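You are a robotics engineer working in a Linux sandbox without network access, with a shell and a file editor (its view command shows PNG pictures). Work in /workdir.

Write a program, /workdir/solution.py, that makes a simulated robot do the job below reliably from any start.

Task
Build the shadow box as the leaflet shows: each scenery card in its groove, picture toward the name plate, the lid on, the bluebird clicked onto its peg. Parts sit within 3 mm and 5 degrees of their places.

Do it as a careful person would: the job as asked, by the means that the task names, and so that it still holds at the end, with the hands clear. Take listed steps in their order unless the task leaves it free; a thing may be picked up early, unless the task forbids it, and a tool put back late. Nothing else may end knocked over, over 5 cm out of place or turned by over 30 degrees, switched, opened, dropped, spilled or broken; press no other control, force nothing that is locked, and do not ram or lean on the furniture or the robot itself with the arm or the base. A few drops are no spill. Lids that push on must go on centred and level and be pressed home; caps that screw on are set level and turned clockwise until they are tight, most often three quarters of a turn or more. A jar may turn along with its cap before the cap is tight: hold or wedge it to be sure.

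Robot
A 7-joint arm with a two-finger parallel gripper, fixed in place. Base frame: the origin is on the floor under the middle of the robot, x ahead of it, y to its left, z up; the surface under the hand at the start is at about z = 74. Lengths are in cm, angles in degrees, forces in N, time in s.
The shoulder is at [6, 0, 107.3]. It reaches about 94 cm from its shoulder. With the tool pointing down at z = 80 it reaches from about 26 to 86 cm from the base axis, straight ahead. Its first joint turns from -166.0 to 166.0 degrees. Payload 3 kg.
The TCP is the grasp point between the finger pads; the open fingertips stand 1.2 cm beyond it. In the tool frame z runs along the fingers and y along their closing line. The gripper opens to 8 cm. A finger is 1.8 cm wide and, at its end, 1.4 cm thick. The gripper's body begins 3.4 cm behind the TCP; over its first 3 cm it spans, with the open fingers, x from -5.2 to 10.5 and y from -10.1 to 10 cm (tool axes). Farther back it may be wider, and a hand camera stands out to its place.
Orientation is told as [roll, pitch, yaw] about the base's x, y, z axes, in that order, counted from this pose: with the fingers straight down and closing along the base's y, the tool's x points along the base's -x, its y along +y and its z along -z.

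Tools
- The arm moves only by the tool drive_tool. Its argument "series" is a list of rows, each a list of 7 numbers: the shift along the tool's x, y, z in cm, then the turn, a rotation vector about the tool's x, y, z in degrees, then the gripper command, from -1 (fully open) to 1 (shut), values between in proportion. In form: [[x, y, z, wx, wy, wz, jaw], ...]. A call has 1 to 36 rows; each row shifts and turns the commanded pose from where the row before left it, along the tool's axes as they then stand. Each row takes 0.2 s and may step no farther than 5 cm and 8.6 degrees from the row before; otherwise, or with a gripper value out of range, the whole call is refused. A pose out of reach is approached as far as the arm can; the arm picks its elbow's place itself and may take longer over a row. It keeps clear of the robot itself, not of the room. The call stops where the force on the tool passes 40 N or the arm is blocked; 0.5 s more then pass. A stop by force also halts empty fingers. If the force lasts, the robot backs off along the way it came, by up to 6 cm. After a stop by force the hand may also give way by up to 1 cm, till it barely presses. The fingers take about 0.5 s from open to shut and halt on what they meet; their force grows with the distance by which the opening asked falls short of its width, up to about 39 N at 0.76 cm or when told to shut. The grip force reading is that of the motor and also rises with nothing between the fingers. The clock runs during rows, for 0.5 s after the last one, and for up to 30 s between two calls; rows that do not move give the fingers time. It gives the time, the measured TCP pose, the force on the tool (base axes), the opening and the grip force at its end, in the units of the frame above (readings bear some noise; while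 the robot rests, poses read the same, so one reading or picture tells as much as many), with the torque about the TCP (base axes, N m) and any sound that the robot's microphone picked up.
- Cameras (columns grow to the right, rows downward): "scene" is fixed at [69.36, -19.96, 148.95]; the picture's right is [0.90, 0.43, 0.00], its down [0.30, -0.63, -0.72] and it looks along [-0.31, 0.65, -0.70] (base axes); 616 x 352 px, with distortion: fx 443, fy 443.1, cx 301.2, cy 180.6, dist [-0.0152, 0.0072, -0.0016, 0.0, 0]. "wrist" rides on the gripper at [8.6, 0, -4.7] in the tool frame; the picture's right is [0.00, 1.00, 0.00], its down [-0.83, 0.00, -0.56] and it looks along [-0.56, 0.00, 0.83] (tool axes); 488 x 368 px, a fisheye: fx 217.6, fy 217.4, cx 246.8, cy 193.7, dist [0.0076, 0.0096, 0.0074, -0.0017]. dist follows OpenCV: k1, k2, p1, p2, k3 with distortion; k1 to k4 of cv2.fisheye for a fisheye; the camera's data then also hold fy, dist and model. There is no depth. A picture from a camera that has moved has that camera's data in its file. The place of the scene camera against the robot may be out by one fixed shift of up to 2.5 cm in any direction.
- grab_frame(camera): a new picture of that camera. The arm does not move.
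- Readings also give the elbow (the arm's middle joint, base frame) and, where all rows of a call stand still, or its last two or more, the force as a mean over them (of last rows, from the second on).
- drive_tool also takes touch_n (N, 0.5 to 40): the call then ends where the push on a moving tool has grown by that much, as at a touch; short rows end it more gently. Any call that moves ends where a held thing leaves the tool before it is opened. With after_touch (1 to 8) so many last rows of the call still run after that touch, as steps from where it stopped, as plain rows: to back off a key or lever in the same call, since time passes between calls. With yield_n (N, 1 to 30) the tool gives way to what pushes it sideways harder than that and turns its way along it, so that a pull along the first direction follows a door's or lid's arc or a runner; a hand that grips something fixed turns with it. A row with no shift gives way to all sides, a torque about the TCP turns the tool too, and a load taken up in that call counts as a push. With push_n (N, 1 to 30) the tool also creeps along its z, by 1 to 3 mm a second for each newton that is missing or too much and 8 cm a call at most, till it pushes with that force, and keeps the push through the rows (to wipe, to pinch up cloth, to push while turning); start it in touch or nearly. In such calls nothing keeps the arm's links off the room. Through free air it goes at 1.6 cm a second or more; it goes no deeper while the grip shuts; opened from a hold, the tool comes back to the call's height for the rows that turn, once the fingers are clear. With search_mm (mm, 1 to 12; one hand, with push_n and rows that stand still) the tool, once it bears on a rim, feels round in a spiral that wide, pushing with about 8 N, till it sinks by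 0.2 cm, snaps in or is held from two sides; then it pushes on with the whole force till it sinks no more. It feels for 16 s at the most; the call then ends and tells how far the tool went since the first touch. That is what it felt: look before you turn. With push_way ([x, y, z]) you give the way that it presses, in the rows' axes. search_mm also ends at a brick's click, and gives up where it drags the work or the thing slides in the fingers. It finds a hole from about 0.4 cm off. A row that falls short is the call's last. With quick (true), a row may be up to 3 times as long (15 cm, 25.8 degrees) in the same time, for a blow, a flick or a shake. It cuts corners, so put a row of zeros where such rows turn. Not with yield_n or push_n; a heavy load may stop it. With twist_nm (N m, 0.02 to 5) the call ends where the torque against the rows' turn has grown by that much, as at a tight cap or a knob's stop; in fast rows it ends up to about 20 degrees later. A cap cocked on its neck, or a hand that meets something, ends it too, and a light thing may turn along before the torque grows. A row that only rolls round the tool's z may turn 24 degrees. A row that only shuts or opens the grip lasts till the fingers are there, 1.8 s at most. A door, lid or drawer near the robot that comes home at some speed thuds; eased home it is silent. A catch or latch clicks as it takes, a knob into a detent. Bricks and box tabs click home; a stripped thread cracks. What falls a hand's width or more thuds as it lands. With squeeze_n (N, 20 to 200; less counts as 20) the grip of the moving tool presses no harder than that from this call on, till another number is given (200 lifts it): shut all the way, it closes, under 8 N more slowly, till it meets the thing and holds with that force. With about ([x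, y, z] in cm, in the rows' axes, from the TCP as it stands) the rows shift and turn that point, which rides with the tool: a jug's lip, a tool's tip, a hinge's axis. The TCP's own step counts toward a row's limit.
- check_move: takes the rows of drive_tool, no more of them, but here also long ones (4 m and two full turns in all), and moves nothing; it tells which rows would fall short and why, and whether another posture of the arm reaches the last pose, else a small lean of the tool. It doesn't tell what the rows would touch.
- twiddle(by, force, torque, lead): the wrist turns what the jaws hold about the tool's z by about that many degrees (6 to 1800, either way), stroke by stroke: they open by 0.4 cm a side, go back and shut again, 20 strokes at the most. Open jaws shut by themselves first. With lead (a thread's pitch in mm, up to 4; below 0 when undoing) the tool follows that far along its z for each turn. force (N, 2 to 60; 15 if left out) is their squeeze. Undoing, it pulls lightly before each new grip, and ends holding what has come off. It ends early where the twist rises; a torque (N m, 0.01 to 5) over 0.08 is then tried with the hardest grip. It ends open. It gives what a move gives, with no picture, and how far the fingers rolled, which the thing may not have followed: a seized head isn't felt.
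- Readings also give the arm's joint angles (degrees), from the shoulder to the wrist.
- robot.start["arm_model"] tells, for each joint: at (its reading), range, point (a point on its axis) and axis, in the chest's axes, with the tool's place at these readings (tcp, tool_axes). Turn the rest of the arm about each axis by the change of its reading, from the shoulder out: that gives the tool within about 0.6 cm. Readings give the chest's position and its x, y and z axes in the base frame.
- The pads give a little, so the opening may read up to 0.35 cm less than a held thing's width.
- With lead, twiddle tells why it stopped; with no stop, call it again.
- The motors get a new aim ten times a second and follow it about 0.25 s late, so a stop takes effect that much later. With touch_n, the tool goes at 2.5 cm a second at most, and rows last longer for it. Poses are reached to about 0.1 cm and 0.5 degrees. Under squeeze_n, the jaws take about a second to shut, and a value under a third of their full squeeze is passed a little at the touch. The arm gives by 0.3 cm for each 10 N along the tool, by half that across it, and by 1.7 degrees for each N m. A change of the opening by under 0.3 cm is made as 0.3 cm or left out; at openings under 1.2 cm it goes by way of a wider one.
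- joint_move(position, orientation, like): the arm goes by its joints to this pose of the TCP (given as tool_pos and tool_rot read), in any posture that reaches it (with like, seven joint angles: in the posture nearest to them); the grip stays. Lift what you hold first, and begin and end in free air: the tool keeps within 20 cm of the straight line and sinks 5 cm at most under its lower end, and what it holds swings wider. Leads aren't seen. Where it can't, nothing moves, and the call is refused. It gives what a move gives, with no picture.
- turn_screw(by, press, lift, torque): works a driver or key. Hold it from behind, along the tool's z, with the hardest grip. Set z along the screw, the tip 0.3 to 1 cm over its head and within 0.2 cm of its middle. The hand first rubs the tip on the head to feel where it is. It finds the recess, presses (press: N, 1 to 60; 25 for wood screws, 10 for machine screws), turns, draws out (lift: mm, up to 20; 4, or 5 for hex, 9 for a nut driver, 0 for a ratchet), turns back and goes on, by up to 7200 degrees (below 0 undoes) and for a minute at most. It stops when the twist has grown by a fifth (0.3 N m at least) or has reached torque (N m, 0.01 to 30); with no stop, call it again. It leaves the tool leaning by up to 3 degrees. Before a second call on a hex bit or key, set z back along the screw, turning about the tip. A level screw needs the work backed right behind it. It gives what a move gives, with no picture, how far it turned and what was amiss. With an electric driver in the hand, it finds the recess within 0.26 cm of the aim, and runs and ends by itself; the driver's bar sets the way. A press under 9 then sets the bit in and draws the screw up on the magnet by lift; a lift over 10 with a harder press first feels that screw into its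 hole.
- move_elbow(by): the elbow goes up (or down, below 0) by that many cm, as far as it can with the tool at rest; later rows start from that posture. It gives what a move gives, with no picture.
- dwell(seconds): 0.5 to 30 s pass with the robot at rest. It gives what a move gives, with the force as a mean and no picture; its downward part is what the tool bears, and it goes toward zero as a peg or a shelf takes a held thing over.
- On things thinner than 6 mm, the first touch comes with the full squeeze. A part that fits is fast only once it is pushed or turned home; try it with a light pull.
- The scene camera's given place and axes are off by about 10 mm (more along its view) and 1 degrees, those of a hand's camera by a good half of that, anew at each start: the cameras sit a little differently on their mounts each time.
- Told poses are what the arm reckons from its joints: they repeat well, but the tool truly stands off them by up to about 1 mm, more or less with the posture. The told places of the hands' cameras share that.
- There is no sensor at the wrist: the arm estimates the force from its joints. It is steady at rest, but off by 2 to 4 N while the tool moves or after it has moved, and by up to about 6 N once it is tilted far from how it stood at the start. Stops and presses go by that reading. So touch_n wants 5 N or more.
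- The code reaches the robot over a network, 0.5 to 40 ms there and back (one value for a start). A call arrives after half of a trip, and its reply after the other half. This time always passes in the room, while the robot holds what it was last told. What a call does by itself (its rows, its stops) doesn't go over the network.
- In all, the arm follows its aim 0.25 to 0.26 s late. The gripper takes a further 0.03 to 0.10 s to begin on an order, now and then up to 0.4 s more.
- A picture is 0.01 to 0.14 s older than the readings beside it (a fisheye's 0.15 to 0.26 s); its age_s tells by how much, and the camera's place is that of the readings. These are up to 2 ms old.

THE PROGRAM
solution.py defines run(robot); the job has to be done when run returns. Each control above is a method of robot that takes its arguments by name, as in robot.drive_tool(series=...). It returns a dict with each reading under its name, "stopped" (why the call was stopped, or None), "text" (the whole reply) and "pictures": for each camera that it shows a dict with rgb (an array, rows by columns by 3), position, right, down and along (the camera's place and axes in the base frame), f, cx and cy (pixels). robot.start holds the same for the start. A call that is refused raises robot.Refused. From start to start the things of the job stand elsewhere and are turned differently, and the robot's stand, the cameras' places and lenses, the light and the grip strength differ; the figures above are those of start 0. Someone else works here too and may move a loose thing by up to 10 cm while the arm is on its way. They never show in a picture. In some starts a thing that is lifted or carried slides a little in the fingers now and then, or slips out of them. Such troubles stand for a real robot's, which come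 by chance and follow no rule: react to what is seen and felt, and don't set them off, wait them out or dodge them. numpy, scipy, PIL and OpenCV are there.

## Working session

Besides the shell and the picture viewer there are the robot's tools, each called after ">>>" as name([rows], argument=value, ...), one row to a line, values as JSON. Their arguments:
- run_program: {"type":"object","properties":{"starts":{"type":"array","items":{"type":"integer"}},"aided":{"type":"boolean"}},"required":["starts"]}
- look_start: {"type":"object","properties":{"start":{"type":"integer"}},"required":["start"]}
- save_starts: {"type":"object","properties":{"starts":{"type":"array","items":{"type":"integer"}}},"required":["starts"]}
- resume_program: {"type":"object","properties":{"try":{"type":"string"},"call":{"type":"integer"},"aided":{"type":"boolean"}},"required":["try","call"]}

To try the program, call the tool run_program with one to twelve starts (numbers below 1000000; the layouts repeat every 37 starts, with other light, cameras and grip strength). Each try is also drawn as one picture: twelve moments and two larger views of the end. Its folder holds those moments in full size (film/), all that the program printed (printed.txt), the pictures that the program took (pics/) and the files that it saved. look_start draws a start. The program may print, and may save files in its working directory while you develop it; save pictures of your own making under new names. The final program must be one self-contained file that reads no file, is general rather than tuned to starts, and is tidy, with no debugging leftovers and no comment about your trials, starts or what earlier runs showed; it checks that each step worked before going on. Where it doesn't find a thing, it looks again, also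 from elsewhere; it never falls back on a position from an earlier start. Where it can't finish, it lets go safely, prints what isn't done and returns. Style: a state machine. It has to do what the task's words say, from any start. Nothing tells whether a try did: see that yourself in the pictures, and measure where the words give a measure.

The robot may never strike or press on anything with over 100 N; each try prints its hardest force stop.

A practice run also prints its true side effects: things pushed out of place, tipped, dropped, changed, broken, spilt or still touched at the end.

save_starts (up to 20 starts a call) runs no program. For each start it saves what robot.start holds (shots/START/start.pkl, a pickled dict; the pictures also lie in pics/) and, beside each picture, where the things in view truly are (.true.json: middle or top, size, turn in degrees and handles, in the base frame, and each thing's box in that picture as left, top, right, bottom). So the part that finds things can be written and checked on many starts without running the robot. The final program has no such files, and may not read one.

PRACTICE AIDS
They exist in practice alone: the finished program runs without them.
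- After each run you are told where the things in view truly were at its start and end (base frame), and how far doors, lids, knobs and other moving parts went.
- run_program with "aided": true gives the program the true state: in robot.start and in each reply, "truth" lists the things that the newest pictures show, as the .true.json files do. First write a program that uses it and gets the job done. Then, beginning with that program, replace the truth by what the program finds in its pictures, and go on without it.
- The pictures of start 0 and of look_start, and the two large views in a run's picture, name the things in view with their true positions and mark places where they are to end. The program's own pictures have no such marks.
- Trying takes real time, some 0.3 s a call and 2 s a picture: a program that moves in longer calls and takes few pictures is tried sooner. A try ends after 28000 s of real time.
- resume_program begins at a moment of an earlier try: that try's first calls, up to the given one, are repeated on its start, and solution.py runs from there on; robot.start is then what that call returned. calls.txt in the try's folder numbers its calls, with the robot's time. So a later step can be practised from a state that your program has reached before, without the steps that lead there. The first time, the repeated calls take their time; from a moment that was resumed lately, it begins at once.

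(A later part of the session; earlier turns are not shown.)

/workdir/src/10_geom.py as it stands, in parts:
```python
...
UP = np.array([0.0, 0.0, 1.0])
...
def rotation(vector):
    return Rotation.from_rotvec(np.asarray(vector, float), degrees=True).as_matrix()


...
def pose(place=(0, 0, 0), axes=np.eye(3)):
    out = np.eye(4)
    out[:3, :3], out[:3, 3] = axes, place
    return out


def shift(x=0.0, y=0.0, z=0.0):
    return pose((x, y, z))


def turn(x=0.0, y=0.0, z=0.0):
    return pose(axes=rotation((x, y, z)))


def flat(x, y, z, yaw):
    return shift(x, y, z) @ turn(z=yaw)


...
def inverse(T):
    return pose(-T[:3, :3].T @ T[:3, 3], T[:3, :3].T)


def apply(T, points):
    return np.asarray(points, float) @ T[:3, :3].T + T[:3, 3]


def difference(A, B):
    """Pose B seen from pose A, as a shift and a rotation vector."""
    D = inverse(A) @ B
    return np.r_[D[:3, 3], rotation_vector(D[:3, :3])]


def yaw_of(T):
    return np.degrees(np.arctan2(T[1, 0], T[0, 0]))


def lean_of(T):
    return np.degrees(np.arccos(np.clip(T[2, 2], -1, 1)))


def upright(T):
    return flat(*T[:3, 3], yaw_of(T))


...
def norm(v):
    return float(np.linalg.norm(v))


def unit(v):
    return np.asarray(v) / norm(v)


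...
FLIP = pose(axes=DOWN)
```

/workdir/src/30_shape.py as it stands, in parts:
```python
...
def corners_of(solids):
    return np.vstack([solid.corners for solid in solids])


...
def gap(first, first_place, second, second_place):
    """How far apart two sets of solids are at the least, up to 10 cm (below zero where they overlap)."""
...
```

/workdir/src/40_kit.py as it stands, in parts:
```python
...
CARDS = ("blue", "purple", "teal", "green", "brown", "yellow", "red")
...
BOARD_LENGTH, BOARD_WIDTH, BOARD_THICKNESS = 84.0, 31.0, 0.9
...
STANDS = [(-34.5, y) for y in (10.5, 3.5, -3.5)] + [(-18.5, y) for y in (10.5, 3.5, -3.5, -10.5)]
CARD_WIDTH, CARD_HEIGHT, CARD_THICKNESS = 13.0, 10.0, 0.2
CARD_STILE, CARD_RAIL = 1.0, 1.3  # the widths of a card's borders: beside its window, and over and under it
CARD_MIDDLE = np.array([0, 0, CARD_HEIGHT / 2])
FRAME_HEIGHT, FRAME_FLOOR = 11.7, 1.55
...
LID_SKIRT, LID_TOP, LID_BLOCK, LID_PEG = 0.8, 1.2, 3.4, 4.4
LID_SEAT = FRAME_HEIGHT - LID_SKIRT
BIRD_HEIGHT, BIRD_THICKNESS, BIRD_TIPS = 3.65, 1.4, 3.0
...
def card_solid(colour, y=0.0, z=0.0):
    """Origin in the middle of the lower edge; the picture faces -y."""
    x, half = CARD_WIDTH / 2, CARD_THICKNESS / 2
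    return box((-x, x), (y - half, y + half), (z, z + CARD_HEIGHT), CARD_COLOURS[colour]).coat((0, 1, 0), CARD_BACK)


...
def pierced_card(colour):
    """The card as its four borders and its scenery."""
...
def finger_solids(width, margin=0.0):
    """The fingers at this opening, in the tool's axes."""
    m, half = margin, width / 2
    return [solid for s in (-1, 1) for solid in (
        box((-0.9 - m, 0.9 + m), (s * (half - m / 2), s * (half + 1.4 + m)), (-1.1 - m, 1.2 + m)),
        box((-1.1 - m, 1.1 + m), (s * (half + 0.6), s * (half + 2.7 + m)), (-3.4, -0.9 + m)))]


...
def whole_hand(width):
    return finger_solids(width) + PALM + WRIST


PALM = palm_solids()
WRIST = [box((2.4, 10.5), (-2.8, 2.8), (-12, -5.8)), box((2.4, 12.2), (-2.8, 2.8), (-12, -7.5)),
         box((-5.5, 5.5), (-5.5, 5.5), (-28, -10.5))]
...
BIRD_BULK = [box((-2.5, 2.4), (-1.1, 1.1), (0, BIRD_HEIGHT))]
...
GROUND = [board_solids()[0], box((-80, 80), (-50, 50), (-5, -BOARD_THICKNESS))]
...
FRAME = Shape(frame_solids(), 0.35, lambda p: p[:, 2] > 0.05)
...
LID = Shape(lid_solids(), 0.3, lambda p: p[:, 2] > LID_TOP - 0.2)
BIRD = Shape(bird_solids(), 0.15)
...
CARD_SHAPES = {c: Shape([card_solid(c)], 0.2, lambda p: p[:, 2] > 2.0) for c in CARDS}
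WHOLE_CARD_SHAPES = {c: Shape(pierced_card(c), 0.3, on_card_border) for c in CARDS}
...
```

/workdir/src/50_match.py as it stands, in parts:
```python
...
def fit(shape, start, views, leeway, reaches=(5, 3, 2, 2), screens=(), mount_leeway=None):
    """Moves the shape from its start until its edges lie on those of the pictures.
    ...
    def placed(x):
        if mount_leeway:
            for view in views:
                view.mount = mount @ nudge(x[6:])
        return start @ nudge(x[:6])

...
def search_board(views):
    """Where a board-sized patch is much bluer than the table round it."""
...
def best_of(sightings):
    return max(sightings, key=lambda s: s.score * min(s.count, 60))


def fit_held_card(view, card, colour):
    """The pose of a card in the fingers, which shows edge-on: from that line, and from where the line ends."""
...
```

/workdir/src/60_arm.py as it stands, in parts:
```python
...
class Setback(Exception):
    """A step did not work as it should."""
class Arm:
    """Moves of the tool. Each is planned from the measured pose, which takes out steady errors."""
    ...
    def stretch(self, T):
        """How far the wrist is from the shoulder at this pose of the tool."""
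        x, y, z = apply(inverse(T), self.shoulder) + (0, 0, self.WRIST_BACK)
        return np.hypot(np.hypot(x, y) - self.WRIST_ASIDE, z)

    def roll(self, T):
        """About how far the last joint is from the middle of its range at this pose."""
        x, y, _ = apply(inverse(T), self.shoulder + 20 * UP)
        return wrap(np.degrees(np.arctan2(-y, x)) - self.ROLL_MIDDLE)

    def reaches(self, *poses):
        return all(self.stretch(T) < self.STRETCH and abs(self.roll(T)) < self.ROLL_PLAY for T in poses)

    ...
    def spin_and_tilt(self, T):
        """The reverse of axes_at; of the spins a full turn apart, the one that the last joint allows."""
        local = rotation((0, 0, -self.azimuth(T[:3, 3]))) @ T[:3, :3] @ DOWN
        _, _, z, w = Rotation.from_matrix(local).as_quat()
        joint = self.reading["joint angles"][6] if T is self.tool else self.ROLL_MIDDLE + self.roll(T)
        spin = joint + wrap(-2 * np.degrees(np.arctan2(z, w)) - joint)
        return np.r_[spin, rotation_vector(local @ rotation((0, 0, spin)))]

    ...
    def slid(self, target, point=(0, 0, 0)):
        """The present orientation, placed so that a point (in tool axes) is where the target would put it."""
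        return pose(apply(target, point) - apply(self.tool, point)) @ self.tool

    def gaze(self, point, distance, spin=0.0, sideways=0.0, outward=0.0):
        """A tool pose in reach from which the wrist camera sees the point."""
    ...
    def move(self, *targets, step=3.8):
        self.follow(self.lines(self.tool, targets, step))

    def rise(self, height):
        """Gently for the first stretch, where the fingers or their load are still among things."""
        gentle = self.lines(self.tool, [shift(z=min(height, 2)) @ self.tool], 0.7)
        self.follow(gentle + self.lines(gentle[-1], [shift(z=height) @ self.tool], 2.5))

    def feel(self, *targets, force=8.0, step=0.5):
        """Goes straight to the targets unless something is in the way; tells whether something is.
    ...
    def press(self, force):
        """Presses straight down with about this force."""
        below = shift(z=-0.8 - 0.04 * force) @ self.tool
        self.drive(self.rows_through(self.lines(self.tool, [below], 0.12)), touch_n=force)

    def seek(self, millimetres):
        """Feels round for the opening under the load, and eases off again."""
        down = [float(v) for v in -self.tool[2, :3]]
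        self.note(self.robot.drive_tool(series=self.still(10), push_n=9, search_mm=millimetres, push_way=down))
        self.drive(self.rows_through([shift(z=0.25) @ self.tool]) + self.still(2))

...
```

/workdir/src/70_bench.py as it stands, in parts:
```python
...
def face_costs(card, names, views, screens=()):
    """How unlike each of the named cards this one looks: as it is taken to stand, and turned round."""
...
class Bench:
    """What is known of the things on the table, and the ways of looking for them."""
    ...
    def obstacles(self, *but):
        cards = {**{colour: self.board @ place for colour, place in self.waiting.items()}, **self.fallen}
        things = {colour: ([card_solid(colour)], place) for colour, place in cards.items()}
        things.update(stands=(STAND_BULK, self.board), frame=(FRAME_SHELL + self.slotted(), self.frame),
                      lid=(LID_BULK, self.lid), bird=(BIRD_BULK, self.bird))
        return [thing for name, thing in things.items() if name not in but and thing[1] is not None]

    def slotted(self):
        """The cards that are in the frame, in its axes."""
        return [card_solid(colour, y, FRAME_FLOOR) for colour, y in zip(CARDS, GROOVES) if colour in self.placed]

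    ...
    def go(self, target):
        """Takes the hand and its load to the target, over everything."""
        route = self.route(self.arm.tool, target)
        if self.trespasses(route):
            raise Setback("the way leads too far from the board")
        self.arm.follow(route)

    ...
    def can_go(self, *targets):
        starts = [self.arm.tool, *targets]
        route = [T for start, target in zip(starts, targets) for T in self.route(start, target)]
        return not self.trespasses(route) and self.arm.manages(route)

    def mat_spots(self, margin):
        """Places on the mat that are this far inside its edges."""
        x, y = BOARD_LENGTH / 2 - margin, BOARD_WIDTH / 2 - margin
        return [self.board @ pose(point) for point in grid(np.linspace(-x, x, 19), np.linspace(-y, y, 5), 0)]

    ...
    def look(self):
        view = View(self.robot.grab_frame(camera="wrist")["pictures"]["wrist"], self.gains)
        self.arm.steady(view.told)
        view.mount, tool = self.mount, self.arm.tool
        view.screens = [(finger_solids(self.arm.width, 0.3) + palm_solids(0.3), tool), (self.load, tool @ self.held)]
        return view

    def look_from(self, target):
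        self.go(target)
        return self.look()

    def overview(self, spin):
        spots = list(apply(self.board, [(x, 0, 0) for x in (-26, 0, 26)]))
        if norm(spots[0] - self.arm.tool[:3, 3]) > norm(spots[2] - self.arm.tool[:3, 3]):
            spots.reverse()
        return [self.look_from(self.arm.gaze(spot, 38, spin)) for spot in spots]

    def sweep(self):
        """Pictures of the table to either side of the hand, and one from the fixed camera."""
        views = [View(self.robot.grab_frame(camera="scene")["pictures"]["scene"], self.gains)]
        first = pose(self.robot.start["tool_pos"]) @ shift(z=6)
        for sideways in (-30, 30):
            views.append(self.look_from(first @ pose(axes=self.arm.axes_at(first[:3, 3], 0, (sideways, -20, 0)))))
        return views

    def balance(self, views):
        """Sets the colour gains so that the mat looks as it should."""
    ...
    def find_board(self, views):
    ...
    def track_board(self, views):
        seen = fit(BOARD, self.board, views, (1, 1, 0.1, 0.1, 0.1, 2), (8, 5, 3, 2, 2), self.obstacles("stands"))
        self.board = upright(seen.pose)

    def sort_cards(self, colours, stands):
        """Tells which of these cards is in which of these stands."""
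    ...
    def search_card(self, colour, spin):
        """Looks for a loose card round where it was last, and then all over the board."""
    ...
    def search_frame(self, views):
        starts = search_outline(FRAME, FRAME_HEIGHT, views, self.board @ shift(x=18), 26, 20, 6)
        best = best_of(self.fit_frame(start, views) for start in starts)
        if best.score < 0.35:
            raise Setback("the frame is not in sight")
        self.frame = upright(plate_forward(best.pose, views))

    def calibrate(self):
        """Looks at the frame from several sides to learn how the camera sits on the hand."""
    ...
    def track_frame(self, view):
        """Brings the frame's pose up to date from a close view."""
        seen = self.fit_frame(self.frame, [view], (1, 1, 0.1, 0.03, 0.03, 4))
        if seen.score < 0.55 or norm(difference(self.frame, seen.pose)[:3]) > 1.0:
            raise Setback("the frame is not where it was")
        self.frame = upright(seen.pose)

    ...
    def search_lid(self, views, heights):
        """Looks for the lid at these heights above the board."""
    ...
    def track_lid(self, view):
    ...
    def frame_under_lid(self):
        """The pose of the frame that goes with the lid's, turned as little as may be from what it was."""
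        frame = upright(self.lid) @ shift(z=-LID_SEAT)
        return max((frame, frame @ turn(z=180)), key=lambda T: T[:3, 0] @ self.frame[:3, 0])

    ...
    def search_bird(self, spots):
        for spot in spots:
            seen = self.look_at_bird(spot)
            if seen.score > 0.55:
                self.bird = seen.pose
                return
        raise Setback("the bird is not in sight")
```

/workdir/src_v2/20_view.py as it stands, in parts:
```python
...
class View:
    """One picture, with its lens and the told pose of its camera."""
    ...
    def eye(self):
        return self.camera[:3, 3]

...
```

```bash
cd /workdir; cat > src/75_grips.py <<'EOF'


# ---------------------------------------------------------------- grips

LID_GRIP = shift(z=2.65)
BIRD_GRIP = shift(z=2.5)
CARD_TOP = shift(z=CARD_HEIGHT)
CARD_FACES = (0.06, 0.4)  # the widths that the fingers may read on a card
NARROW = 1.25  # an opening at which the fingers fit between two other cards

# On a card in its stand, ever further from the plain grip: tip in the stand, way off centre, lean of the hand.
STAND_GRIPS = ((0, 0, 0), (0, 4, 12), (0, 4.5, 20), (0, 5.2, 32), (1.2, 5.4, 33), (2.2, 5.6, 34))

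Grip = namedtuple("Grip", "cost tool held opening width")


def plain_grip(colour, spin):
    """Straight down on the middle of the upper edge; the pads go deeper on the card that has no window."""
    return CARD_TOP @ shift(z=-2.0 if colour == "blue" else -0.7) @ turn(z=spin) @ FLIP


def spin_of(held):
    return 180 * (held[0, 0] > 0)


def centred(held):
    """A flat thing's pose in the tool's axes once the pads have centred it and turned it parallel to themselves."""
    x, z = (held[:3, k] * (1, 0, 1) for k in (0, 2))
    return pose(held[:3, 3] * (1, 0, 1), Rotation.from_matrix(np.c_[x, np.cross(z, x), z]).as_matrix())


def is_plain(held):
    """Whether a card hangs straight from the middle of its upper edge."""
    x, _, z = apply(inverse(held), (0, 0, 0))
    return lean_of(held @ FLIP) < 3 and abs(x) < 1.0 and z < CARD_HEIGHT + 0.1


def by_faces(held):
    return abs(held[1, 1]) > 0.7


def lowest(solids, place):
    return apply(place, corners_of(solids))[:, 2].min()


def face_grips(colour, card):
    """Ways to take a loose card by its faces at the upper edge, the best first.

    The fingers may come at a skew from the side that looks up; the card then swings in between them.
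    """
    side, grips = 1 if card[2, 1] > 0 else -1, []
    for skew, lean, offset, spin in product((0, 15, 25, 35, 45), (0, 15, -15, 30, -30, 45, -45), (0, 3, -3, 5.4, -5.4),
                                            (0, 180)):
        cover = 1.8 if skew == 0 or colour == "blue" else 1.1
        swing = turn(x=-side * skew)
        tool = (card @ CARD_TOP @ shift(x=offset, z=-cover / 2) @ swing @ turn(y=lean)
                @ shift(z=1.2 - cover / 2 * np.cos(np.radians(skew))) @ turn(z=spin) @ FLIP)
        held = centred(inverse(tool) @ card @ CARD_TOP @ swing @ inverse(CARD_TOP))
        tilt = lean_of(tool @ FLIP)
        if tilt < 76 and lean * offset >= 0:
            cost = skew / 15 + abs(lean) / 15 + abs(offset) / 3 + max(tilt - 45, 0) / 20
            grips += [Grip(cost + (opening == NARROW) / 2, tool, held, opening, None)
                      for opening in ((2.4,) if skew else (2.4, NARROW))]
    return sorted(grips, key=lambda grip: grip.cost)


def border_pinches(colour, card, board):
    """Ways to pinch a border of a lying card, one finger outside it and one in the window; the best first."""
    sites = [((x, 0, z), 0, CARD_STILE) for x in (-6, 6) for z in (2.6, 3.8, 5, 6.2, 7.4)]
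    sites += [((x, 0, z), 2, CARD_RAIL) for x in (-4, -2, 0, 1.2, 4) for z in (0.65, 9.35)]
    normal, solids, grips = card[:3, 1] * np.sign(card[2, 1]), pierced_card(colour), []
    for (site, axis, width), lean, level in product(sites, (0, 20, -20, 35, -35, 45, -45), (True, False)):
        slope = np.degrees(np.arcsin(min(abs(card[2, axis]), 1)))
        if slope > 22 if level else not 12 < slope < 60:
            continue
        closing = unit(card[:3, axis] * (1, 1, not level))
        down = rotation(lean * closing) @ unit(closing * closing[2] - UP)
        along = np.cross(closing, down)
        slant = np.degrees(np.arcsin(along @ normal))
        tip = 1.2 * down - 0.9 * along * np.clip(slant / 10, -1, 1)
        tool = pose(apply(card, site) - tip - 0.7 * normal, np.c_[along, closing, down])
        opening = width + 0.7
        sunk = min(gap(finger_solids(opening), tool, GROUND, board), 0)
        tool = shift(z=-sunk) @ tool
        if abs(slant) < 50 and sunk > -0.75 and gap(finger_solids(opening), tool, solids, card) > 0.15:
            cost = abs(slant) / 15 + abs(lean) / 40 + norm(site - CARD_MIDDLE) / 3 + 2 * min(-sunk, 0.6)
            grips += [Grip(cost, T, inverse(T) @ card, opening, width) for T in (tool, tool @ turn(z=180))]
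    return sorted(grips, key=lambda grip: grip.cost)


def perches(frame, card):
    """Where a card could lie across the frame's walls, with the same face up as now."""
    face = turn(z=180 * (card[2, 1] < 0))
    return [frame @ turn(z=end) @ shift(y=y, z=FRAME_HEIGHT + CARD_THICKNESS / 2) @ turn(x=90) @ face @ pose(-CARD_MIDDLE)
            for y in (-5.1, -2.5, 0, 2.5) for end in (0, 180)]


def resting(bird, held):
    """The held bird's pose, raised or lowered until it or a finger is just over level zero."""
    fingers = lowest(finger_solids(7.5), bird @ inverse(held))
    return shift(z=-min(lowest(BIRD.solids, bird) - 0.1, fingers - 0.2)) @ bird


def standing(held):
    """The most upright rest that the hand can give the bird, from which it rocks onto its base; or None."""
    for tilt in sorted(range(-20, 21, 2), key=abs):
        bird = resting(turn(x=tilt), held)
        tool = bird @ inverse(held)
        if lowest(PALM + WRIST, tool) > 0.6 and lean_of(tool @ FLIP) < 60:
            return bird
    return None


def bird_pinches(bird, board):
    """Ways to take the lying bird.

    A hand that leans toward the head and pinches beak and tail can stand it up; any other can only move it.
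    """
    along = unit(bird[:3, 0] * (1, 1, 0))
    head = np.cross(along, UP) * np.sign(np.cross(along, UP) @ bird[:3, 2])
    for middle, closing, toward, opening, widths in (((0, 0, BIRD_TIPS), along, head, 7.5, (4.0, 5.2)),
                                                     ((-0.3, 0, 1.5), head, along, 6.6, (2.4, 4.1))):
        middle = apply(bird, middle)
        for lean, side in product((-30, -15, 0, 15, 22, 28, 36, 44), (1, -1)):
            down = -np.cos(np.radians(lean)) * UP - np.sin(np.radians(lean)) * toward
            axes = np.c_[np.cross(side * closing, down), side * closing, down]
            for height in np.arange(0.5, 1.6, 0.1):
                tool = pose(middle + height * UP, axes)
                if gap(finger_solids(opening) + finger_solids(widths[0]), tool, GROUND, board) > 0.17:
                    break
            overlap = BIRD_THICKNESS / 2 - height + np.abs(axes[2, ::2]) @ (0.9, 1.2)
            if overlap > 0.5 and lowest(PALM + WRIST, tool) > board[2, 3] + 0.6:
                held = inverse(tool) @ bird
                rest = standing(held)
                cost = (abs(lean) / 30 if rest is None else lean_of(rest) / 20 - 6) - 2 * min(overlap, 1.1)
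                yield Grip(cost, tool, held, opening, widths)
EOF
cat > src/80_job.py <<'EOF'


# ---------------------------------------------------------------- the job

PARTS = (*CARDS, "lid", "bird")


class Job:
    """A state machine: each state is a method that returns the next one. A setback leads to recover."""

    TRIES = 8

    def __init__(self, robot):
        self.robot = robot
        self.arm = Arm(robot)
        self.bench = Bench(robot, self.arm)
        self.surveyed = False
        self.setbacks, self.repeats = Counter(), Counter()
        self.boxed_in = set()  # loose cards that wait until the other cards are out of the way
        self.source = None  # where the tool took its load, and the opening it came in with

    def run(self):
        state = self.survey
        while state:
            try:
                self.repeats[state.__name__, self.part] += 1
                if self.repeats[state.__name__, self.part] > 3 * self.TRIES:
                    state = self.give_up
                state = state()
            except (Setback, self.robot.Refused, np.linalg.LinAlgError, ValueError) as trouble:
                step = self.part if self.surveyed else "survey"
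                print(f"{step}: {trouble}")
                self.setbacks[step] += 1
                if state == self.give_up:
                    break
                state = self.recover if self.setbacks[step] < self.TRIES else self.give_up
        missing = [part for part in PARTS if part not in self.bench.placed]
        print("Not done: " + ", ".join(missing) if missing else "The shadow box is built.")

    @property
    def part(self):
        """The part whose turn it is."""
        left = [part for part in PARTS if part not in self.bench.placed]
        return next(iter([part for part in left if part in CARDS and part not in self.boxed_in] or left), None)

    def next_step(self):
        bench = self.bench
        if self.part in CARDS and bench.load:
            return self.slot_card if by_faces(bench.held) else self.lay_card
        if self.part in CARDS:
            return self.pick_card if self.part in bench.waiting else self.find_card
        if self.part == "lid":
            return self.seat_lid if bench.load else self.pick_lid
        if self.part == "bird":
            return self.peg_bird if bench.load else self.find_bird
        return self.withdraw

    # ---- handling

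    def shut_on(self, solids, place, opening, widths, squeeze=200):
        """Shuts the fingers and checks that they meet the width of the thing."""
        arm, bench = self.arm, self.bench
        arm.grip(0, squeeze)
        if not widths[0] < arm.width < widths[1]:
            arm.grip(opening)
            raise Setback("the fingers did not get hold")
        bench.load, bench.held = solids, inverse(arm.tool) @ place
        self.source = arm.tool, opening

    def take(self, solids, place, tool, opening, widths):
        """Comes down to the tool pose with the fingers at this opening, and shuts them."""
        self.arm.jaw = 1 - opening / 4
        self.arm.move(shift(z=3) @ tool, step=1.5)
        if self.arm.feel(self.arm.slid(tool)):
            raise Setback("the fingers met something")
        self.shut_on(solids, place, opening, widths)

    def let_go(self, opening):
        self.arm.grip(opening)
        self.bench.load = []

    def refit_load(self, shape, view, leeway, least):
        """Brings up to date how the load sits in the fingers, in which it may have slid down."""
        view.screens = view.screens[:1]
        seen = best_of(fit(shape, shift(z=-slide) @ self.arm.tool @ self.bench.held, [view], leeway, (10, 7, 5, 3, 2, 2))
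                       for slide in (0, 0.6, 1.2))
        if seen.score > least:
            self.bench.held = inverse(self.arm.tool) @ seen.pose
        return seen.score > least

    def clear_for(self, grip, *but):
        """Whether the hand can come to this grip along its fingers, and from above."""
        hand, back = whole_hand(grip.opening), grip.tool @ shift(z=-4)
        return (self.arm.reaches(grip.tool, back, shift(z=12) @ grip.tool)
                and gap(PALM + WRIST, grip.tool, GROUND, self.bench.board) > 0.5
                and all(self.bench.room(hand, grip.tool @ shift(z=-z), *but) > least for z, least in ((0, 0.2), (2, 0.3)))
                and all(self.bench.room(hand, shift(z=z) @ back) > 0.3 for z in (0, 4)))

    # ---- finding things, at the start and after a setback

    def survey(self):
        bench = self.bench
        bench.mount, bench.frame, bench.lid, bench.bird, bench.waiting = np.eye(4), None, None, None, {}
        bench.board = search_board([View(picture) for picture in self.robot.start["pictures"].values()])
        if self.setbacks["survey"] > 1:
            bench.board = search_board(bench.sweep())
        views = bench.overview(self.fresh_spin("survey"))
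        bench.find_board(views)
        bench.balance(views)
        bench.search_frame(views)
        bench.calibrate()
        for view in views:
            view.mount = bench.mount
        bench.track_board(views)
        bench.sort_cards(CARDS, [shift(x, y) for x, y in STANDS])
        self.surveyed = True
        bench.search_lid(views, [0])
        bench.spot_bird(views)
        return self.next_step

    def fresh_spin(self, step):
        """Each new try looks from another side."""
        return (0, -45, -135, 45, -90)[self.setbacks[step] % 5]

    def recover(self):
        """Gets the hand clear, and finds the board, the frame, the lid and the bird anew."""
        arm, bench = self.arm, self.bench
        if bench.load and arm.width < 0.03:
            bench.load = []
            if self.part in CARDS:
                below = apply(arm.tool @ bench.held, CARD_MIDDLE)
                bench.fallen[self.part] = shift(*below[:2], bench.board[2, 3]) @ turn(x=90) @ pose(-CARD_MIDDLE)
        arm.move(arm.tool @ shift(z=-2 * (not bench.load)), step=0.7)
        arm.rise(4)
        if not self.surveyed:
            return self.survey
        bench.go(shift(z=1) @ arm.tool)
        if not bench.load:
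            arm.jaw = -1.0
        views = bench.overview(self.fresh_spin(self.part))
        bench.track_board(views)
        if "lid" in bench.placed:
            bench.search_lid(views, [LID_SEAT])
            bench.frame = bench.frame_under_lid()
        else:
            bench.search_frame(views)
            if not (bench.load and self.part == "lid"):
                bench.search_lid(views, [0, LID_SEAT] if self.part == "lid" else [0])
        if self.part and not (bench.load and self.part == "bird"):
            bench.spot_bird(views)
        return self.next_step

    def give_up(self):
        """Puts back what is in the hand."""
        if self.bench.load:
            tool, opening = self.source
            self.bench.go(shift(z=3) @ tool)
            self.arm.feel(tool, step=0.3)
            self.let_go(opening)
        return self.withdraw()

    def withdraw(self):
        self.arm.rise(6)
        self.bench.go(shift(z=1) @ self.arm.tool)
        return None

    # ---- the cards

    def choose_stand_grip(self, card):
        """The plainest grip that is in reach: how the fingers tip the card, and the tool's pose on it."""
        arm, bench, colour = self.arm, self.bench, self.part
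        near, groove = np.sign(apply(inverse(card), arm.shoulder)), bench.groove(colour)
        spins = sorted((0, 180), key=lambda spin: max(abs(arm.roll(T @ plain_grip(colour, spin))) for T in (card, groove)))
        for (tip, offset, lean), spin in product(STAND_GRIPS, spins):
            tipped, grip = turn(x=-near[1] * tip), plain_grip(colour, spin)
            if lean:
                grip = CARD_TOP @ shift(x=near[0] * offset, z=-0.3) @ turn(y=near[0] * lean) @ turn(z=spin) @ FLIP
            tool = card @ tipped @ grip
            if (arm.reaches(tool, shift(z=14.5) @ tool) and bench.room(whole_hand(2.4), tool, colour) > 0.55
                    and bench.can_go(tool, shift(z=14.5) @ tool, groove @ plain_grip(colour, spin))):
                return tipped, grip
        raise Setback("the card is out of reach")

    def pick_card(self):
        arm, bench, colour = self.arm, self.bench, self.part
        card = bench.board @ bench.waiting[colour]
        tipped, grip = self.choose_stand_grip(card)
        near = np.sign(apply(inverse(card), arm.shoulder)[1])
        arm.jaw = -1.0
        views = [bench.look_from(card @ shift(y=near * 6.5, z=8) @ grip)]
        arm.move(card @ shift(y=near * 2.5, z=7) @ grip)
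        views.append(bench.look())
        screens = bench.obstacles(colour, "stands")
        seen = fit(CARD_SHAPES[colour], card, views, (1, 0.1, 0.05, 3, 0.05, 1), (6, 4, 3, 2, 2), screens)
        if seen.score < 0.55:
            bench.fallen[colour] = bench.board @ bench.waiting.pop(colour)
            raise Setback("the card is not in its stand")
        names = [colour, *(name for name in bench.waiting if name != colour)]
        costs = face_costs(seen.pose, names, views, screens)
        if costs[1, 0] < costs[0, 0] - 0.2:
            bench.waiting[colour] = bench.waiting[colour] @ turn(z=180)
            raise Setback("the card faces the other way")
        if costs[0, 0] > costs[0].min() + 0.1:
            bench.sort_cards(list(bench.waiting), list(bench.waiting.values()))
            raise Setback("another card is in this stand")
        card = upright(seen.pose) @ tipped
        self.take([card_solid(colour)], card, card @ grip, 2.4, CARD_FACES)
        bench.held = centred(bench.held)
        del bench.waiting[colour]
        arm.move(card @ shift(z=2.2) @ inverse(card) @ arm.tool, step=0.5)
        return self.slot_card

    def regrip_card(self):
        """Stands the card on the mat, loose between the fingers, and takes it anew by the plain grip."""
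        arm, bench, colour = self.arm, self.bench, self.part
        plain = plain_grip(colour, spin_of(bench.held))
        ends = arm.tool[:3, 3], bench.frame[:3, 3]

        def bother(spot):
            return sum(norm(spot[:3, 3] - end) for end in ends) / 10 + abs(arm.roll(spot @ plain)) / 60

        def suits(spot):
            tools = spot @ inverse(bench.held), spot @ plain
            return (np.all(np.abs(apply(inverse(bench.board) @ spot, corners_of(bench.load))[:, :2])
                           < (BOARD_LENGTH / 2 - 1, BOARD_WIDTH / 2 - 1))
                    and all(arm.stretch(T) < 66 and abs(arm.roll(T)) < 135 for T in tools)
                    and bench.room(bench.load, spot) > 2.5 and all(bench.room(whole_hand(NARROW), T) > 1.5 for T in tools)
                    and bench.can_go(tools[0]))

        spots = sorted((spot @ turn(z=yaw) for spot in bench.mat_spots(4) for yaw in range(0, 360, 30)), key=bother)
        spot = next(filter(suits, spots), None)
        if spot is None:
            raise Setback("there is no room to stand the card")
        bench.go(shift(z=3) @ spot @ inverse(bench.held))
        touched = arm.feel(shift(z=-4.5) @ arm.tool, step=0.3)
        spot = upright(arm.tool @ bench.held)
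        if not touched or spot[2, 3] - bench.board[2, 3] > 2.4:
            raise Setback("the card does not stand on the mat")
        spot[2, 3] = bench.board[2, 3]
        source = self.source
        bench.fallen[colour] = spot
        self.let_go(NARROW)
        arm.move(spot @ plain, step=1)
        self.shut_on([card_solid(colour)], spot, NARROW, CARD_FACES)
        bench.held, self.source = centred(bench.held), source
        del bench.fallen[colour]
        return self.slot_card

    def slot_card(self):
        arm, bench, colour = self.arm, self.bench, self.part
        depth = FRAME_HEIGHT - FRAME_FLOOR

        def tool_for(height):
            return shift(z=height) @ bench.groove(colour) @ inverse(bench.held)

        def height():
            return (arm.tool @ bench.held)[2, 3] - bench.groove(colour)[2, 3]

        if not is_plain(bench.held):
            return self.regrip_card
        view = bench.look_from(tool_for(depth + 3) @ shift(x=-4))
        bench.track_frame(view)
        view.screens = []
        seen = fit_held_card(view, arm.tool @ bench.held, colour)
        if seen.score > 0.5:
            bench.held = inverse(arm.tool) @ seen.pose
        if not is_plain(bench.held):
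            return self.regrip_card
        arm.move(tool_for(depth + 1.8), step=2)
        bench.track_frame(bench.look())
        if arm.feel(*(arm.slid(tool_for(depth + z), bench.held[:3, 3]) for z in (1.5, -1.2)), force=10, step=0.25):
            arm.seek(3)
            if height() > depth - 1.0:
                raise Setback("the card does not go in")
        middle = apply(bench.held, CARD_MIDDLE)
        if arm.feel(arm.slid(tool_for(0.1), middle), force=10) and height() > 2.4:
            arm.rise(depth + 1 - height())
            return self.regrip_card
        bench.fallen[colour] = bench.groove(colour)
        self.let_go(NARROW)
        arm.rise(8)
        return self.check_card

    def check_card(self):
        """Looks from the name plate's side for the card's picture, down in its groove."""
        arm, bench, colour = self.arm, self.bench, self.part
        above, groove = arm.tool, bench.groove(colour)
        screens = [(FRAME.solids + bench.slotted(), bench.frame)]
        for forward in (6, 4, 8):
            arm.move(pose(-forward * bench.frame[:3, 1]) @ above)
            view = bench.look()
            seen = fit(CARD_SHAPES[colour], groove, [view], (0.1, 0.05, 0.5, 0.3, 0.3, 0.3), (4, 3, 2), screens)
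            front, back = face_costs(groove, [colour], [view])[:, 0]
            if seen.score > 0.5 and abs(difference(groove, seen.pose)[2]) < 0.4 and front < back:
                return self.card_done()
        raise Setback("the card is not in its groove")

    def card_done(self):
        del self.bench.fallen[self.part]
        self.bench.placed.append(self.part)
        return self.next_step

    # ---- a card that has got loose

    def find_card(self):
        bench, colour = self.bench, self.part
        self.arm.jaw = -1.0
        bench.search_card(colour, self.fresh_spin(colour), self.setbacks[colour] > 1)
        card = bench.fallen[colour]
        miss = difference(bench.groove(colour), card)
        if norm(miss[:3]) < 0.4 and norm(miss[3:]) < 4:
            return self.card_done()
        for x, y in STANDS:
            miss = difference(bench.board @ shift(x, y), card)
            if abs(miss[0]) < 3 and norm(miss[1:3]) < 0.5 and lean_of(card) < 5:
                bench.waiting[colour] = inverse(bench.board) @ upright(bench.fallen.pop(colour))
                return self.pick_card
        return self.lift_card

    def choose_face_grip(self, card):
        """The best grip by the faces that is free and in reach and leads on to the groove; or None."""
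        arm, bench, colour = self.arm, self.bench, self.part
        free = (grip for grip in face_grips(colour, card)
                if arm.reaches(bench.groove(colour) @ plain_grip(colour, spin_of(grip.held)))
                and gap(PALM + WRIST, np.eye(4), [card_solid(colour)], grip.held) > 0.3
                and gap(finger_solids(grip.opening), grip.tool, GROUND, bench.board) > 0.15 and self.clear_for(grip, colour))
        return next((grip for grip in islice(free, 8) if bench.can_go(grip.tool)), None)

    def lift_card(self):
        """Takes the loose card by its faces, if there is room for that."""
        arm, bench, colour = self.arm, self.bench, self.part
        card = bench.fallen[colour]
        grip = self.choose_face_grip(card)
        if grip is None:
            return self.pinch_card
        arm.jaw = 1 - grip.opening / 4
        bench.go(grip.tool @ shift(z=-4))
        if arm.feel(grip.tool @ shift(z=-2), grip.tool):
            raise Setback("the fingers met something")
        arm.grip(0, 20)
        swung = pose(card[:3, 3], (grip.tool @ grip.held)[:3, :3])
        arm.move(shift(z=0.5) @ swung @ inverse(grip.held), step=0.5)
        self.shut_on([card_solid(colour)], arm.tool @ grip.held, grip.opening, CARD_FACES)
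        self.source = grip.tool, grip.opening
        del bench.fallen[colour]
        arm.rise(3)
        return self.slot_card

    def pinch_card(self):
        """Lifts the lying card by one of its borders."""
        arm, bench, colour = self.arm, self.bench, self.part
        card = bench.fallen[colour]
        free = (grip for grip in border_pinches(colour, card, bench.board)
                if gap(PALM + WRIST, grip.tool, [card_solid(colour)], card) > 0.3 and self.clear_for(grip, colour))
        grip = next((grip for grip in islice(free, 8) if bench.can_go(grip.tool)), None)
        if grip is None:
            if colour in self.boxed_in or not bench.waiting:
                raise Setback("there is no way to take the card")
            self.boxed_in.add(colour)
            return self.next_step
        arm.jaw = 1 - grip.opening / 4
        bench.go(grip.tool @ shift(z=-4))
        arm.move(grip.tool @ shift(z=-1.8), step=1)
        arm.feel(arm.slid(grip.tool @ shift(z=-1)), arm.slid(shift(z=-0.4) @ grip.tool), force=6, step=0.15)
        if arm.tool[2, 3] > grip.tool[2, 3] + 0.4:
            raise Setback("the fingers met something")
        self.shut_on([card_solid(colour)], card, grip.opening, (grip.width - 0.35, grip.width + 0.3), 20)
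        del bench.fallen[colour]
        arm.rise(4)
        return self.lay_card

    def lay_card(self):
        """Lays the pinched card on top of the frame, where the fingers can get at its faces."""
        arm, bench, colour = self.arm, self.bench, self.part
        self.refit_load(WHOLE_CARD_SHAPES[colour], bench.look(), (0.5, 0.5, 0.5, 8, 8, 8), 0.5)
        opening, choices = self.source[1], []

        def tool_over(perch):
            tool = perch @ inverse(bench.held)
            return next((shift(z=z) @ tool for z in np.arange(0.2, 1.5, 0.1)
                         if bench.room(whole_hand(opening), shift(z=z) @ tool) > 0.1), None)

        for index, perch in enumerate(perches(bench.frame, arm.tool @ bench.held)):
            tool = tool_over(perch)
            grip = tool is not None and arm.reaches(tool, shift(z=6) @ tool) and self.choose_face_grip(perch)
            if grip and bench.can_go(tool):
                choices.append((grip.cost + tool[2, 3] + abs(arm.roll(tool)) / 200, index, tool))
        if not choices:
            raise Setback("there is no way to lay the card on the frame")
        _, index, tool = min(choices)
        frame = bench.frame
        bench.track_frame(bench.look_from(shift(z=5) @ tool))
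        tool = bench.frame @ inverse(frame) @ tool
        arm.move(shift(z=1.5) @ tool, step=1)
        arm.feel(arm.slid(tool), step=0.25)
        bench.fallen[colour] = perches(bench.frame, arm.tool @ bench.held)[index]
        self.let_go(opening)
        arm.move(arm.tool @ shift(z=-3), step=0.7)
        return self.find_card

    # ---- the lid

    def lid_seat(self):
        """Of the two ways round that the held lid can go on, the one that suits the arm."""
        seats = [self.bench.frame @ shift(z=LID_SEAT) @ turn(z=flip) for flip in (0, 180)]
        return min(seats, key=lambda seat: abs(self.arm.roll(seat @ inverse(self.bench.held))))

    def choose_lid_grip(self):
        """A grip on the lid's block, across or along it, and the width that goes with it."""
        arm, bench = self.arm, self.bench
        choices = []
        for spin, lean in product((90, 270, 0, 180), (0, 14, -14, 26, -26)):
            grip = shift(z=abs(lean) / 70) @ LID_GRIP @ turn(z=spin) @ FLIP @ turn(y=lean)
            width, tool = 2.2 if spin % 180 else 4.8, bench.lid @ grip
            seats = [bench.frame @ shift(z=LID_SEAT + 8) @ turn(z=flip) @ grip for flip in (0, 180)]
            if arm.reaches(tool, shift(z=14.5) @ tool) and any(map(arm.reaches, seats)):
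                room = min(bench.room(whole_hand(width + 2.4), shift(z=z) @ tool, "lid") for z in (0, 5))
                if room > 0.5:
                    merit = min(room, 2.5) - abs(arm.roll(tool)) / 200 - width / 5 - abs(lean) / 10
                    choices.append((merit, grip, width))
        if not choices:
            raise Setback("the lid is out of reach")
        return max(choices, key=lambda choice: choice[0])[1:]

    def pick_lid(self):
        arm, bench = self.arm, self.bench
        grip, width = self.choose_lid_grip()
        arm.jaw = -1.0
        bench.track_lid(bench.look_from(shift(z=13) @ bench.lid @ grip))
        arm.move(shift(z=5) @ bench.lid @ grip, step=2)
        bench.track_lid(bench.look())
        self.take(LID.solids, bench.lid, bench.lid @ grip, width + 2.4, (width - 0.4, width + 0.3))
        bench.lid = None
        arm.rise(3)
        return self.seat_lid

    def seat_lid(self):
        arm, bench = self.arm, self.bench

        def tool_for(height):
            return shift(z=height) @ self.lid_seat() @ inverse(bench.held)

        def height():
            return (arm.tool @ bench.held)[2, 3] - self.lid_seat()[2, 3]

        def refit(view):
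            if not self.refit_load(LID, view, (0.5, 0.5, 0.5, 5, 5, 5), 0.5):
                raise Setback("the lid does not sit in the fingers as it did")

        refit(bench.look_from(tool_for(8)))
        bench.track_frame(bench.look())
        arm.move(tool_for(2.5), step=2)
        refit(bench.look())
        arm.feel(*(arm.slid(tool_for(z), bench.held[:3, 3]) for z in (1.6, -1.0)), step=0.25)
        if height() > 0.4:
            refit(bench.look())
        if height() > 0.4:
            arm.seek(4)
        if height() > 0.4:
            raise Setback("the lid does not go on")
        arm.press(20)
        bench.lid = self.lid_seat()
        self.let_go(arm.width + 2)
        arm.rise(9)
        bench.track_lid(bench.look())
        miss = difference(self.lid_seat(), bench.lid)
        if abs(miss[2]) > 0.35 or norm(miss[3:5]) > 1.5:
            raise Setback("the lid is not level on the frame")
        bench.frame = bench.frame_under_lid()
        bench.placed.append("lid")
        return self.next_step

    # ---- the bird

    def bird_seat(self):
        return flat(*apply(self.bench.lid, (0, 0, LID_BLOCK)), yaw_of(self.bench.frame_under_lid()))

    def find_bird(self):
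        self.arm.jaw = -1.0
        self.bench.search_bird()
        return self.pick_bird if lean_of(self.bench.bird) < 20 else self.pinch_bird

    def pinch_bird(self):
        arm, bench = self.arm, self.bench
        choices = []
        for grip in bird_pinches(bench.bird, bench.board):
            room = min(bench.room(whole_hand(grip.opening), shift(z=z) @ grip.tool, "bird") for z in (0, 5, 10))
            if room > 0.7 and arm.reaches(grip.tool, shift(z=15) @ grip.tool):
                strain = abs(arm.roll(grip.tool)) / 150 + max(arm.stretch(grip.tool) - 64, 0) / 4
                choices.append(grip._replace(cost=grip.cost - min(room, 3) / 2 + strain))
        choices.sort(key=lambda grip: grip.cost)
        grip = next((grip for grip in choices[:8] if bench.can_go(grip.tool)), None)
        if grip is None:
            raise Setback("the bird is out of reach")
        view = bench.look_from(shift(z=5) @ grip.tool)
        seen = fit(BIRD, bench.bird, [view], (0.3, 0.3, 0.1, 3, 3, 3), (6, 4, 3, 2, 2), bench.obstacles("bird"))
        if seen.score < 0.5:
            raise Setback("the bird is not where it was")
        self.take(BIRD.solids, bench.bird, grip.tool, grip.opening, grip.width)
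        bench.bird = None
        arm.rise(4)
        return self.set_down_bird

    def set_down_bird(self):
        """Stands the bird on a free part of the mat, or, where this grip cannot, lays it there."""
        arm, bench = self.arm, self.bench
        self.refit_load(BIRD, bench.look(), (0.3, 0.3, 0.3, 8, 8, 8), 0.5)
        rest = standing(bench.held)
        if rest is None:
            bird = arm.tool @ bench.held
            rest = resting(turn(z=-yaw_of(bird)) @ pose(axes=bird[:3, :3]), bench.held)
        grip = rest @ inverse(bench.held)

        def bother(spot):
            crosswise = abs(np.cross(spot[:3, 0], unit(spot[:3, 3] - arm.shoulder))[2])
            return (5 * crosswise + abs(arm.roll(spot @ grip)) / 150 + abs(arm.stretch(spot @ grip) - 55) / 10
                    - min(norm(spot[:2, 3] - bench.frame[:2, 3]), 30) / 4)

        def suits(spot):
            return (arm.reaches(spot @ grip) and bench.room(BIRD_BULK, spot) > 5
                    and bench.room(whole_hand(7.5), spot @ grip) > 1.5 and bench.can_go(spot @ grip))

        spots = sorted((spot @ turn(z=yaw) for spot in bench.mat_spots(8) for yaw in range(0, 360, 15)), key=bother)
        spot = next(filter(suits, spots), None)
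        if spot is None:
            raise Setback("there is no room to set the bird down")
        bench.go(shift(z=3) @ spot @ grip)
        arm.feel(arm.slid(spot @ grip), step=0.3)
        if arm.tool[2, 3] - (spot @ grip)[2, 3] > 1.6:
            raise Setback("something is in the way on the mat")
        bench.expect_bird(arm.tool @ bench.held)
        self.let_go(7.5)
        arm.rise(5)
        return self.find_bird

    def pick_bird(self):
        """Takes the standing bird from above by its flat sides."""
        arm, bench = self.arm, self.bench
        bird = upright(bench.bird)
        grips = [BIRD_GRIP @ turn(z=spin) @ FLIP for spin in (0, 180)]
        grip = min(grips, key=lambda g: max(100, *(abs(arm.roll(T @ g)) for T in (bird, bench.frame))))
        if bench.room(whole_hand(4), bird @ grip, "bird") < 0.5:
            raise Setback("there is no room to take the bird")
        view = bench.look_from(shift(z=5) @ bird @ grip)
        seen = fit(BIRD, bird, [view], (0.5, 0.5, 0.05, 0.1, 0.1, 5), (6, 4, 3, 2, 2))
        if seen.score < 0.5:
            raise Setback("the bird is not where it was")
        bird = upright(seen.pose)
        self.take(BIRD.solids, bird, bird @ grip, 4, (1.0, 1.7))
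        bench.held, bench.bird = centred(bench.held), None
        if norm(difference(self.bird_seat(), bird)[:3]) < 0.5:
            return self.press_bird
        arm.rise(3)
        return self.peg_bird

    def peg_bird(self):
        arm, bench = self.arm, self.bench

        def tool_for(height):
            return shift(z=height) @ self.bird_seat() @ inverse(bench.held)

        def refit(view):
            self.refit_load(BIRD, view, (0.2, 0.02, 0.3, 0.3, 4, 0.3), 0.45)

        def on_peg():
            return arm.heard("snap", "click") or difference(self.bird_seat(), arm.tool @ bench.held)[2] < 0.65

        if not by_faces(bench.held) or lean_of(bench.held @ FLIP) > 15:
            return self.set_down_bird
        for view in (bench.look_from(tool_for(height)) if height > 5 else None for height in (7, 2.6)):
            if view is None:
                arm.move(tool_for(2.6), step=2)
                view = bench.look()
            bench.track_lid(view)
            refit(view)
        arm.sounds.clear()
        arm.feel(*(arm.slid(tool_for(z), bench.held[:3, 3]) for z in (1.6, -0.6)), step=0.2)
        if not on_peg():
            refit(bench.look())
        if not on_peg():
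            arm.seek(4)
        if not on_peg():
            raise Setback("the socket does not find the peg")
        return self.press_bird

    def press_bird(self):
        arm, bench = self.arm, self.bench
        arm.move(arm.slid(arm.tool) @ turn(z=difference(self.bird_seat(), arm.tool @ bench.held)[5]))
        for force in (16, 24, 32):
            if not arm.heard("snap", "click"):
                arm.press(force)
        arm.press(8)
        bench.expect_bird(self.bird_seat())
        self.let_go(4)
        arm.rise(8)
        return self.check_bird

    def check_bird(self):
        arm, bench = self.arm, self.bench
        spin = arm.spin_and_tilt(arm.tool)[0]
        views = [bench.look_from(arm.gaze(apply(bench.bird, (0, 0, 2)), 18, spin, sideways)) for sideways in (20, -20)]
        bench.track_lid(views[-1])
        seen = fit(BIRD, self.bird_seat(), views, (0.3, 0.3, 0.3, 3, 3, 5), (6, 4, 3, 2, 2))
        miss = difference(self.bird_seat(), seen.pose)
        if seen.score < 0.5 or norm(miss[:3]) > 0.3 or norm(miss[3:]) > 5 or not arm.heard("snap", "click"):
            raise Setback("the bird is not clicked onto its peg")
        bench.placed.append("bird")
        return self.next_step


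def run(robot):
    Job(robot).run()
EOF
cd work; cat ed.py
```

```text
def edit(path, pairs):
    s=open('/workdir/src/'+path).read()
    for a,b in pairs:
        assert s.count(a)==1, (path, a, s.count(a))
        s=s.replace(a,b)
    open('/workdir/src/'+path,'w').write(s)
```

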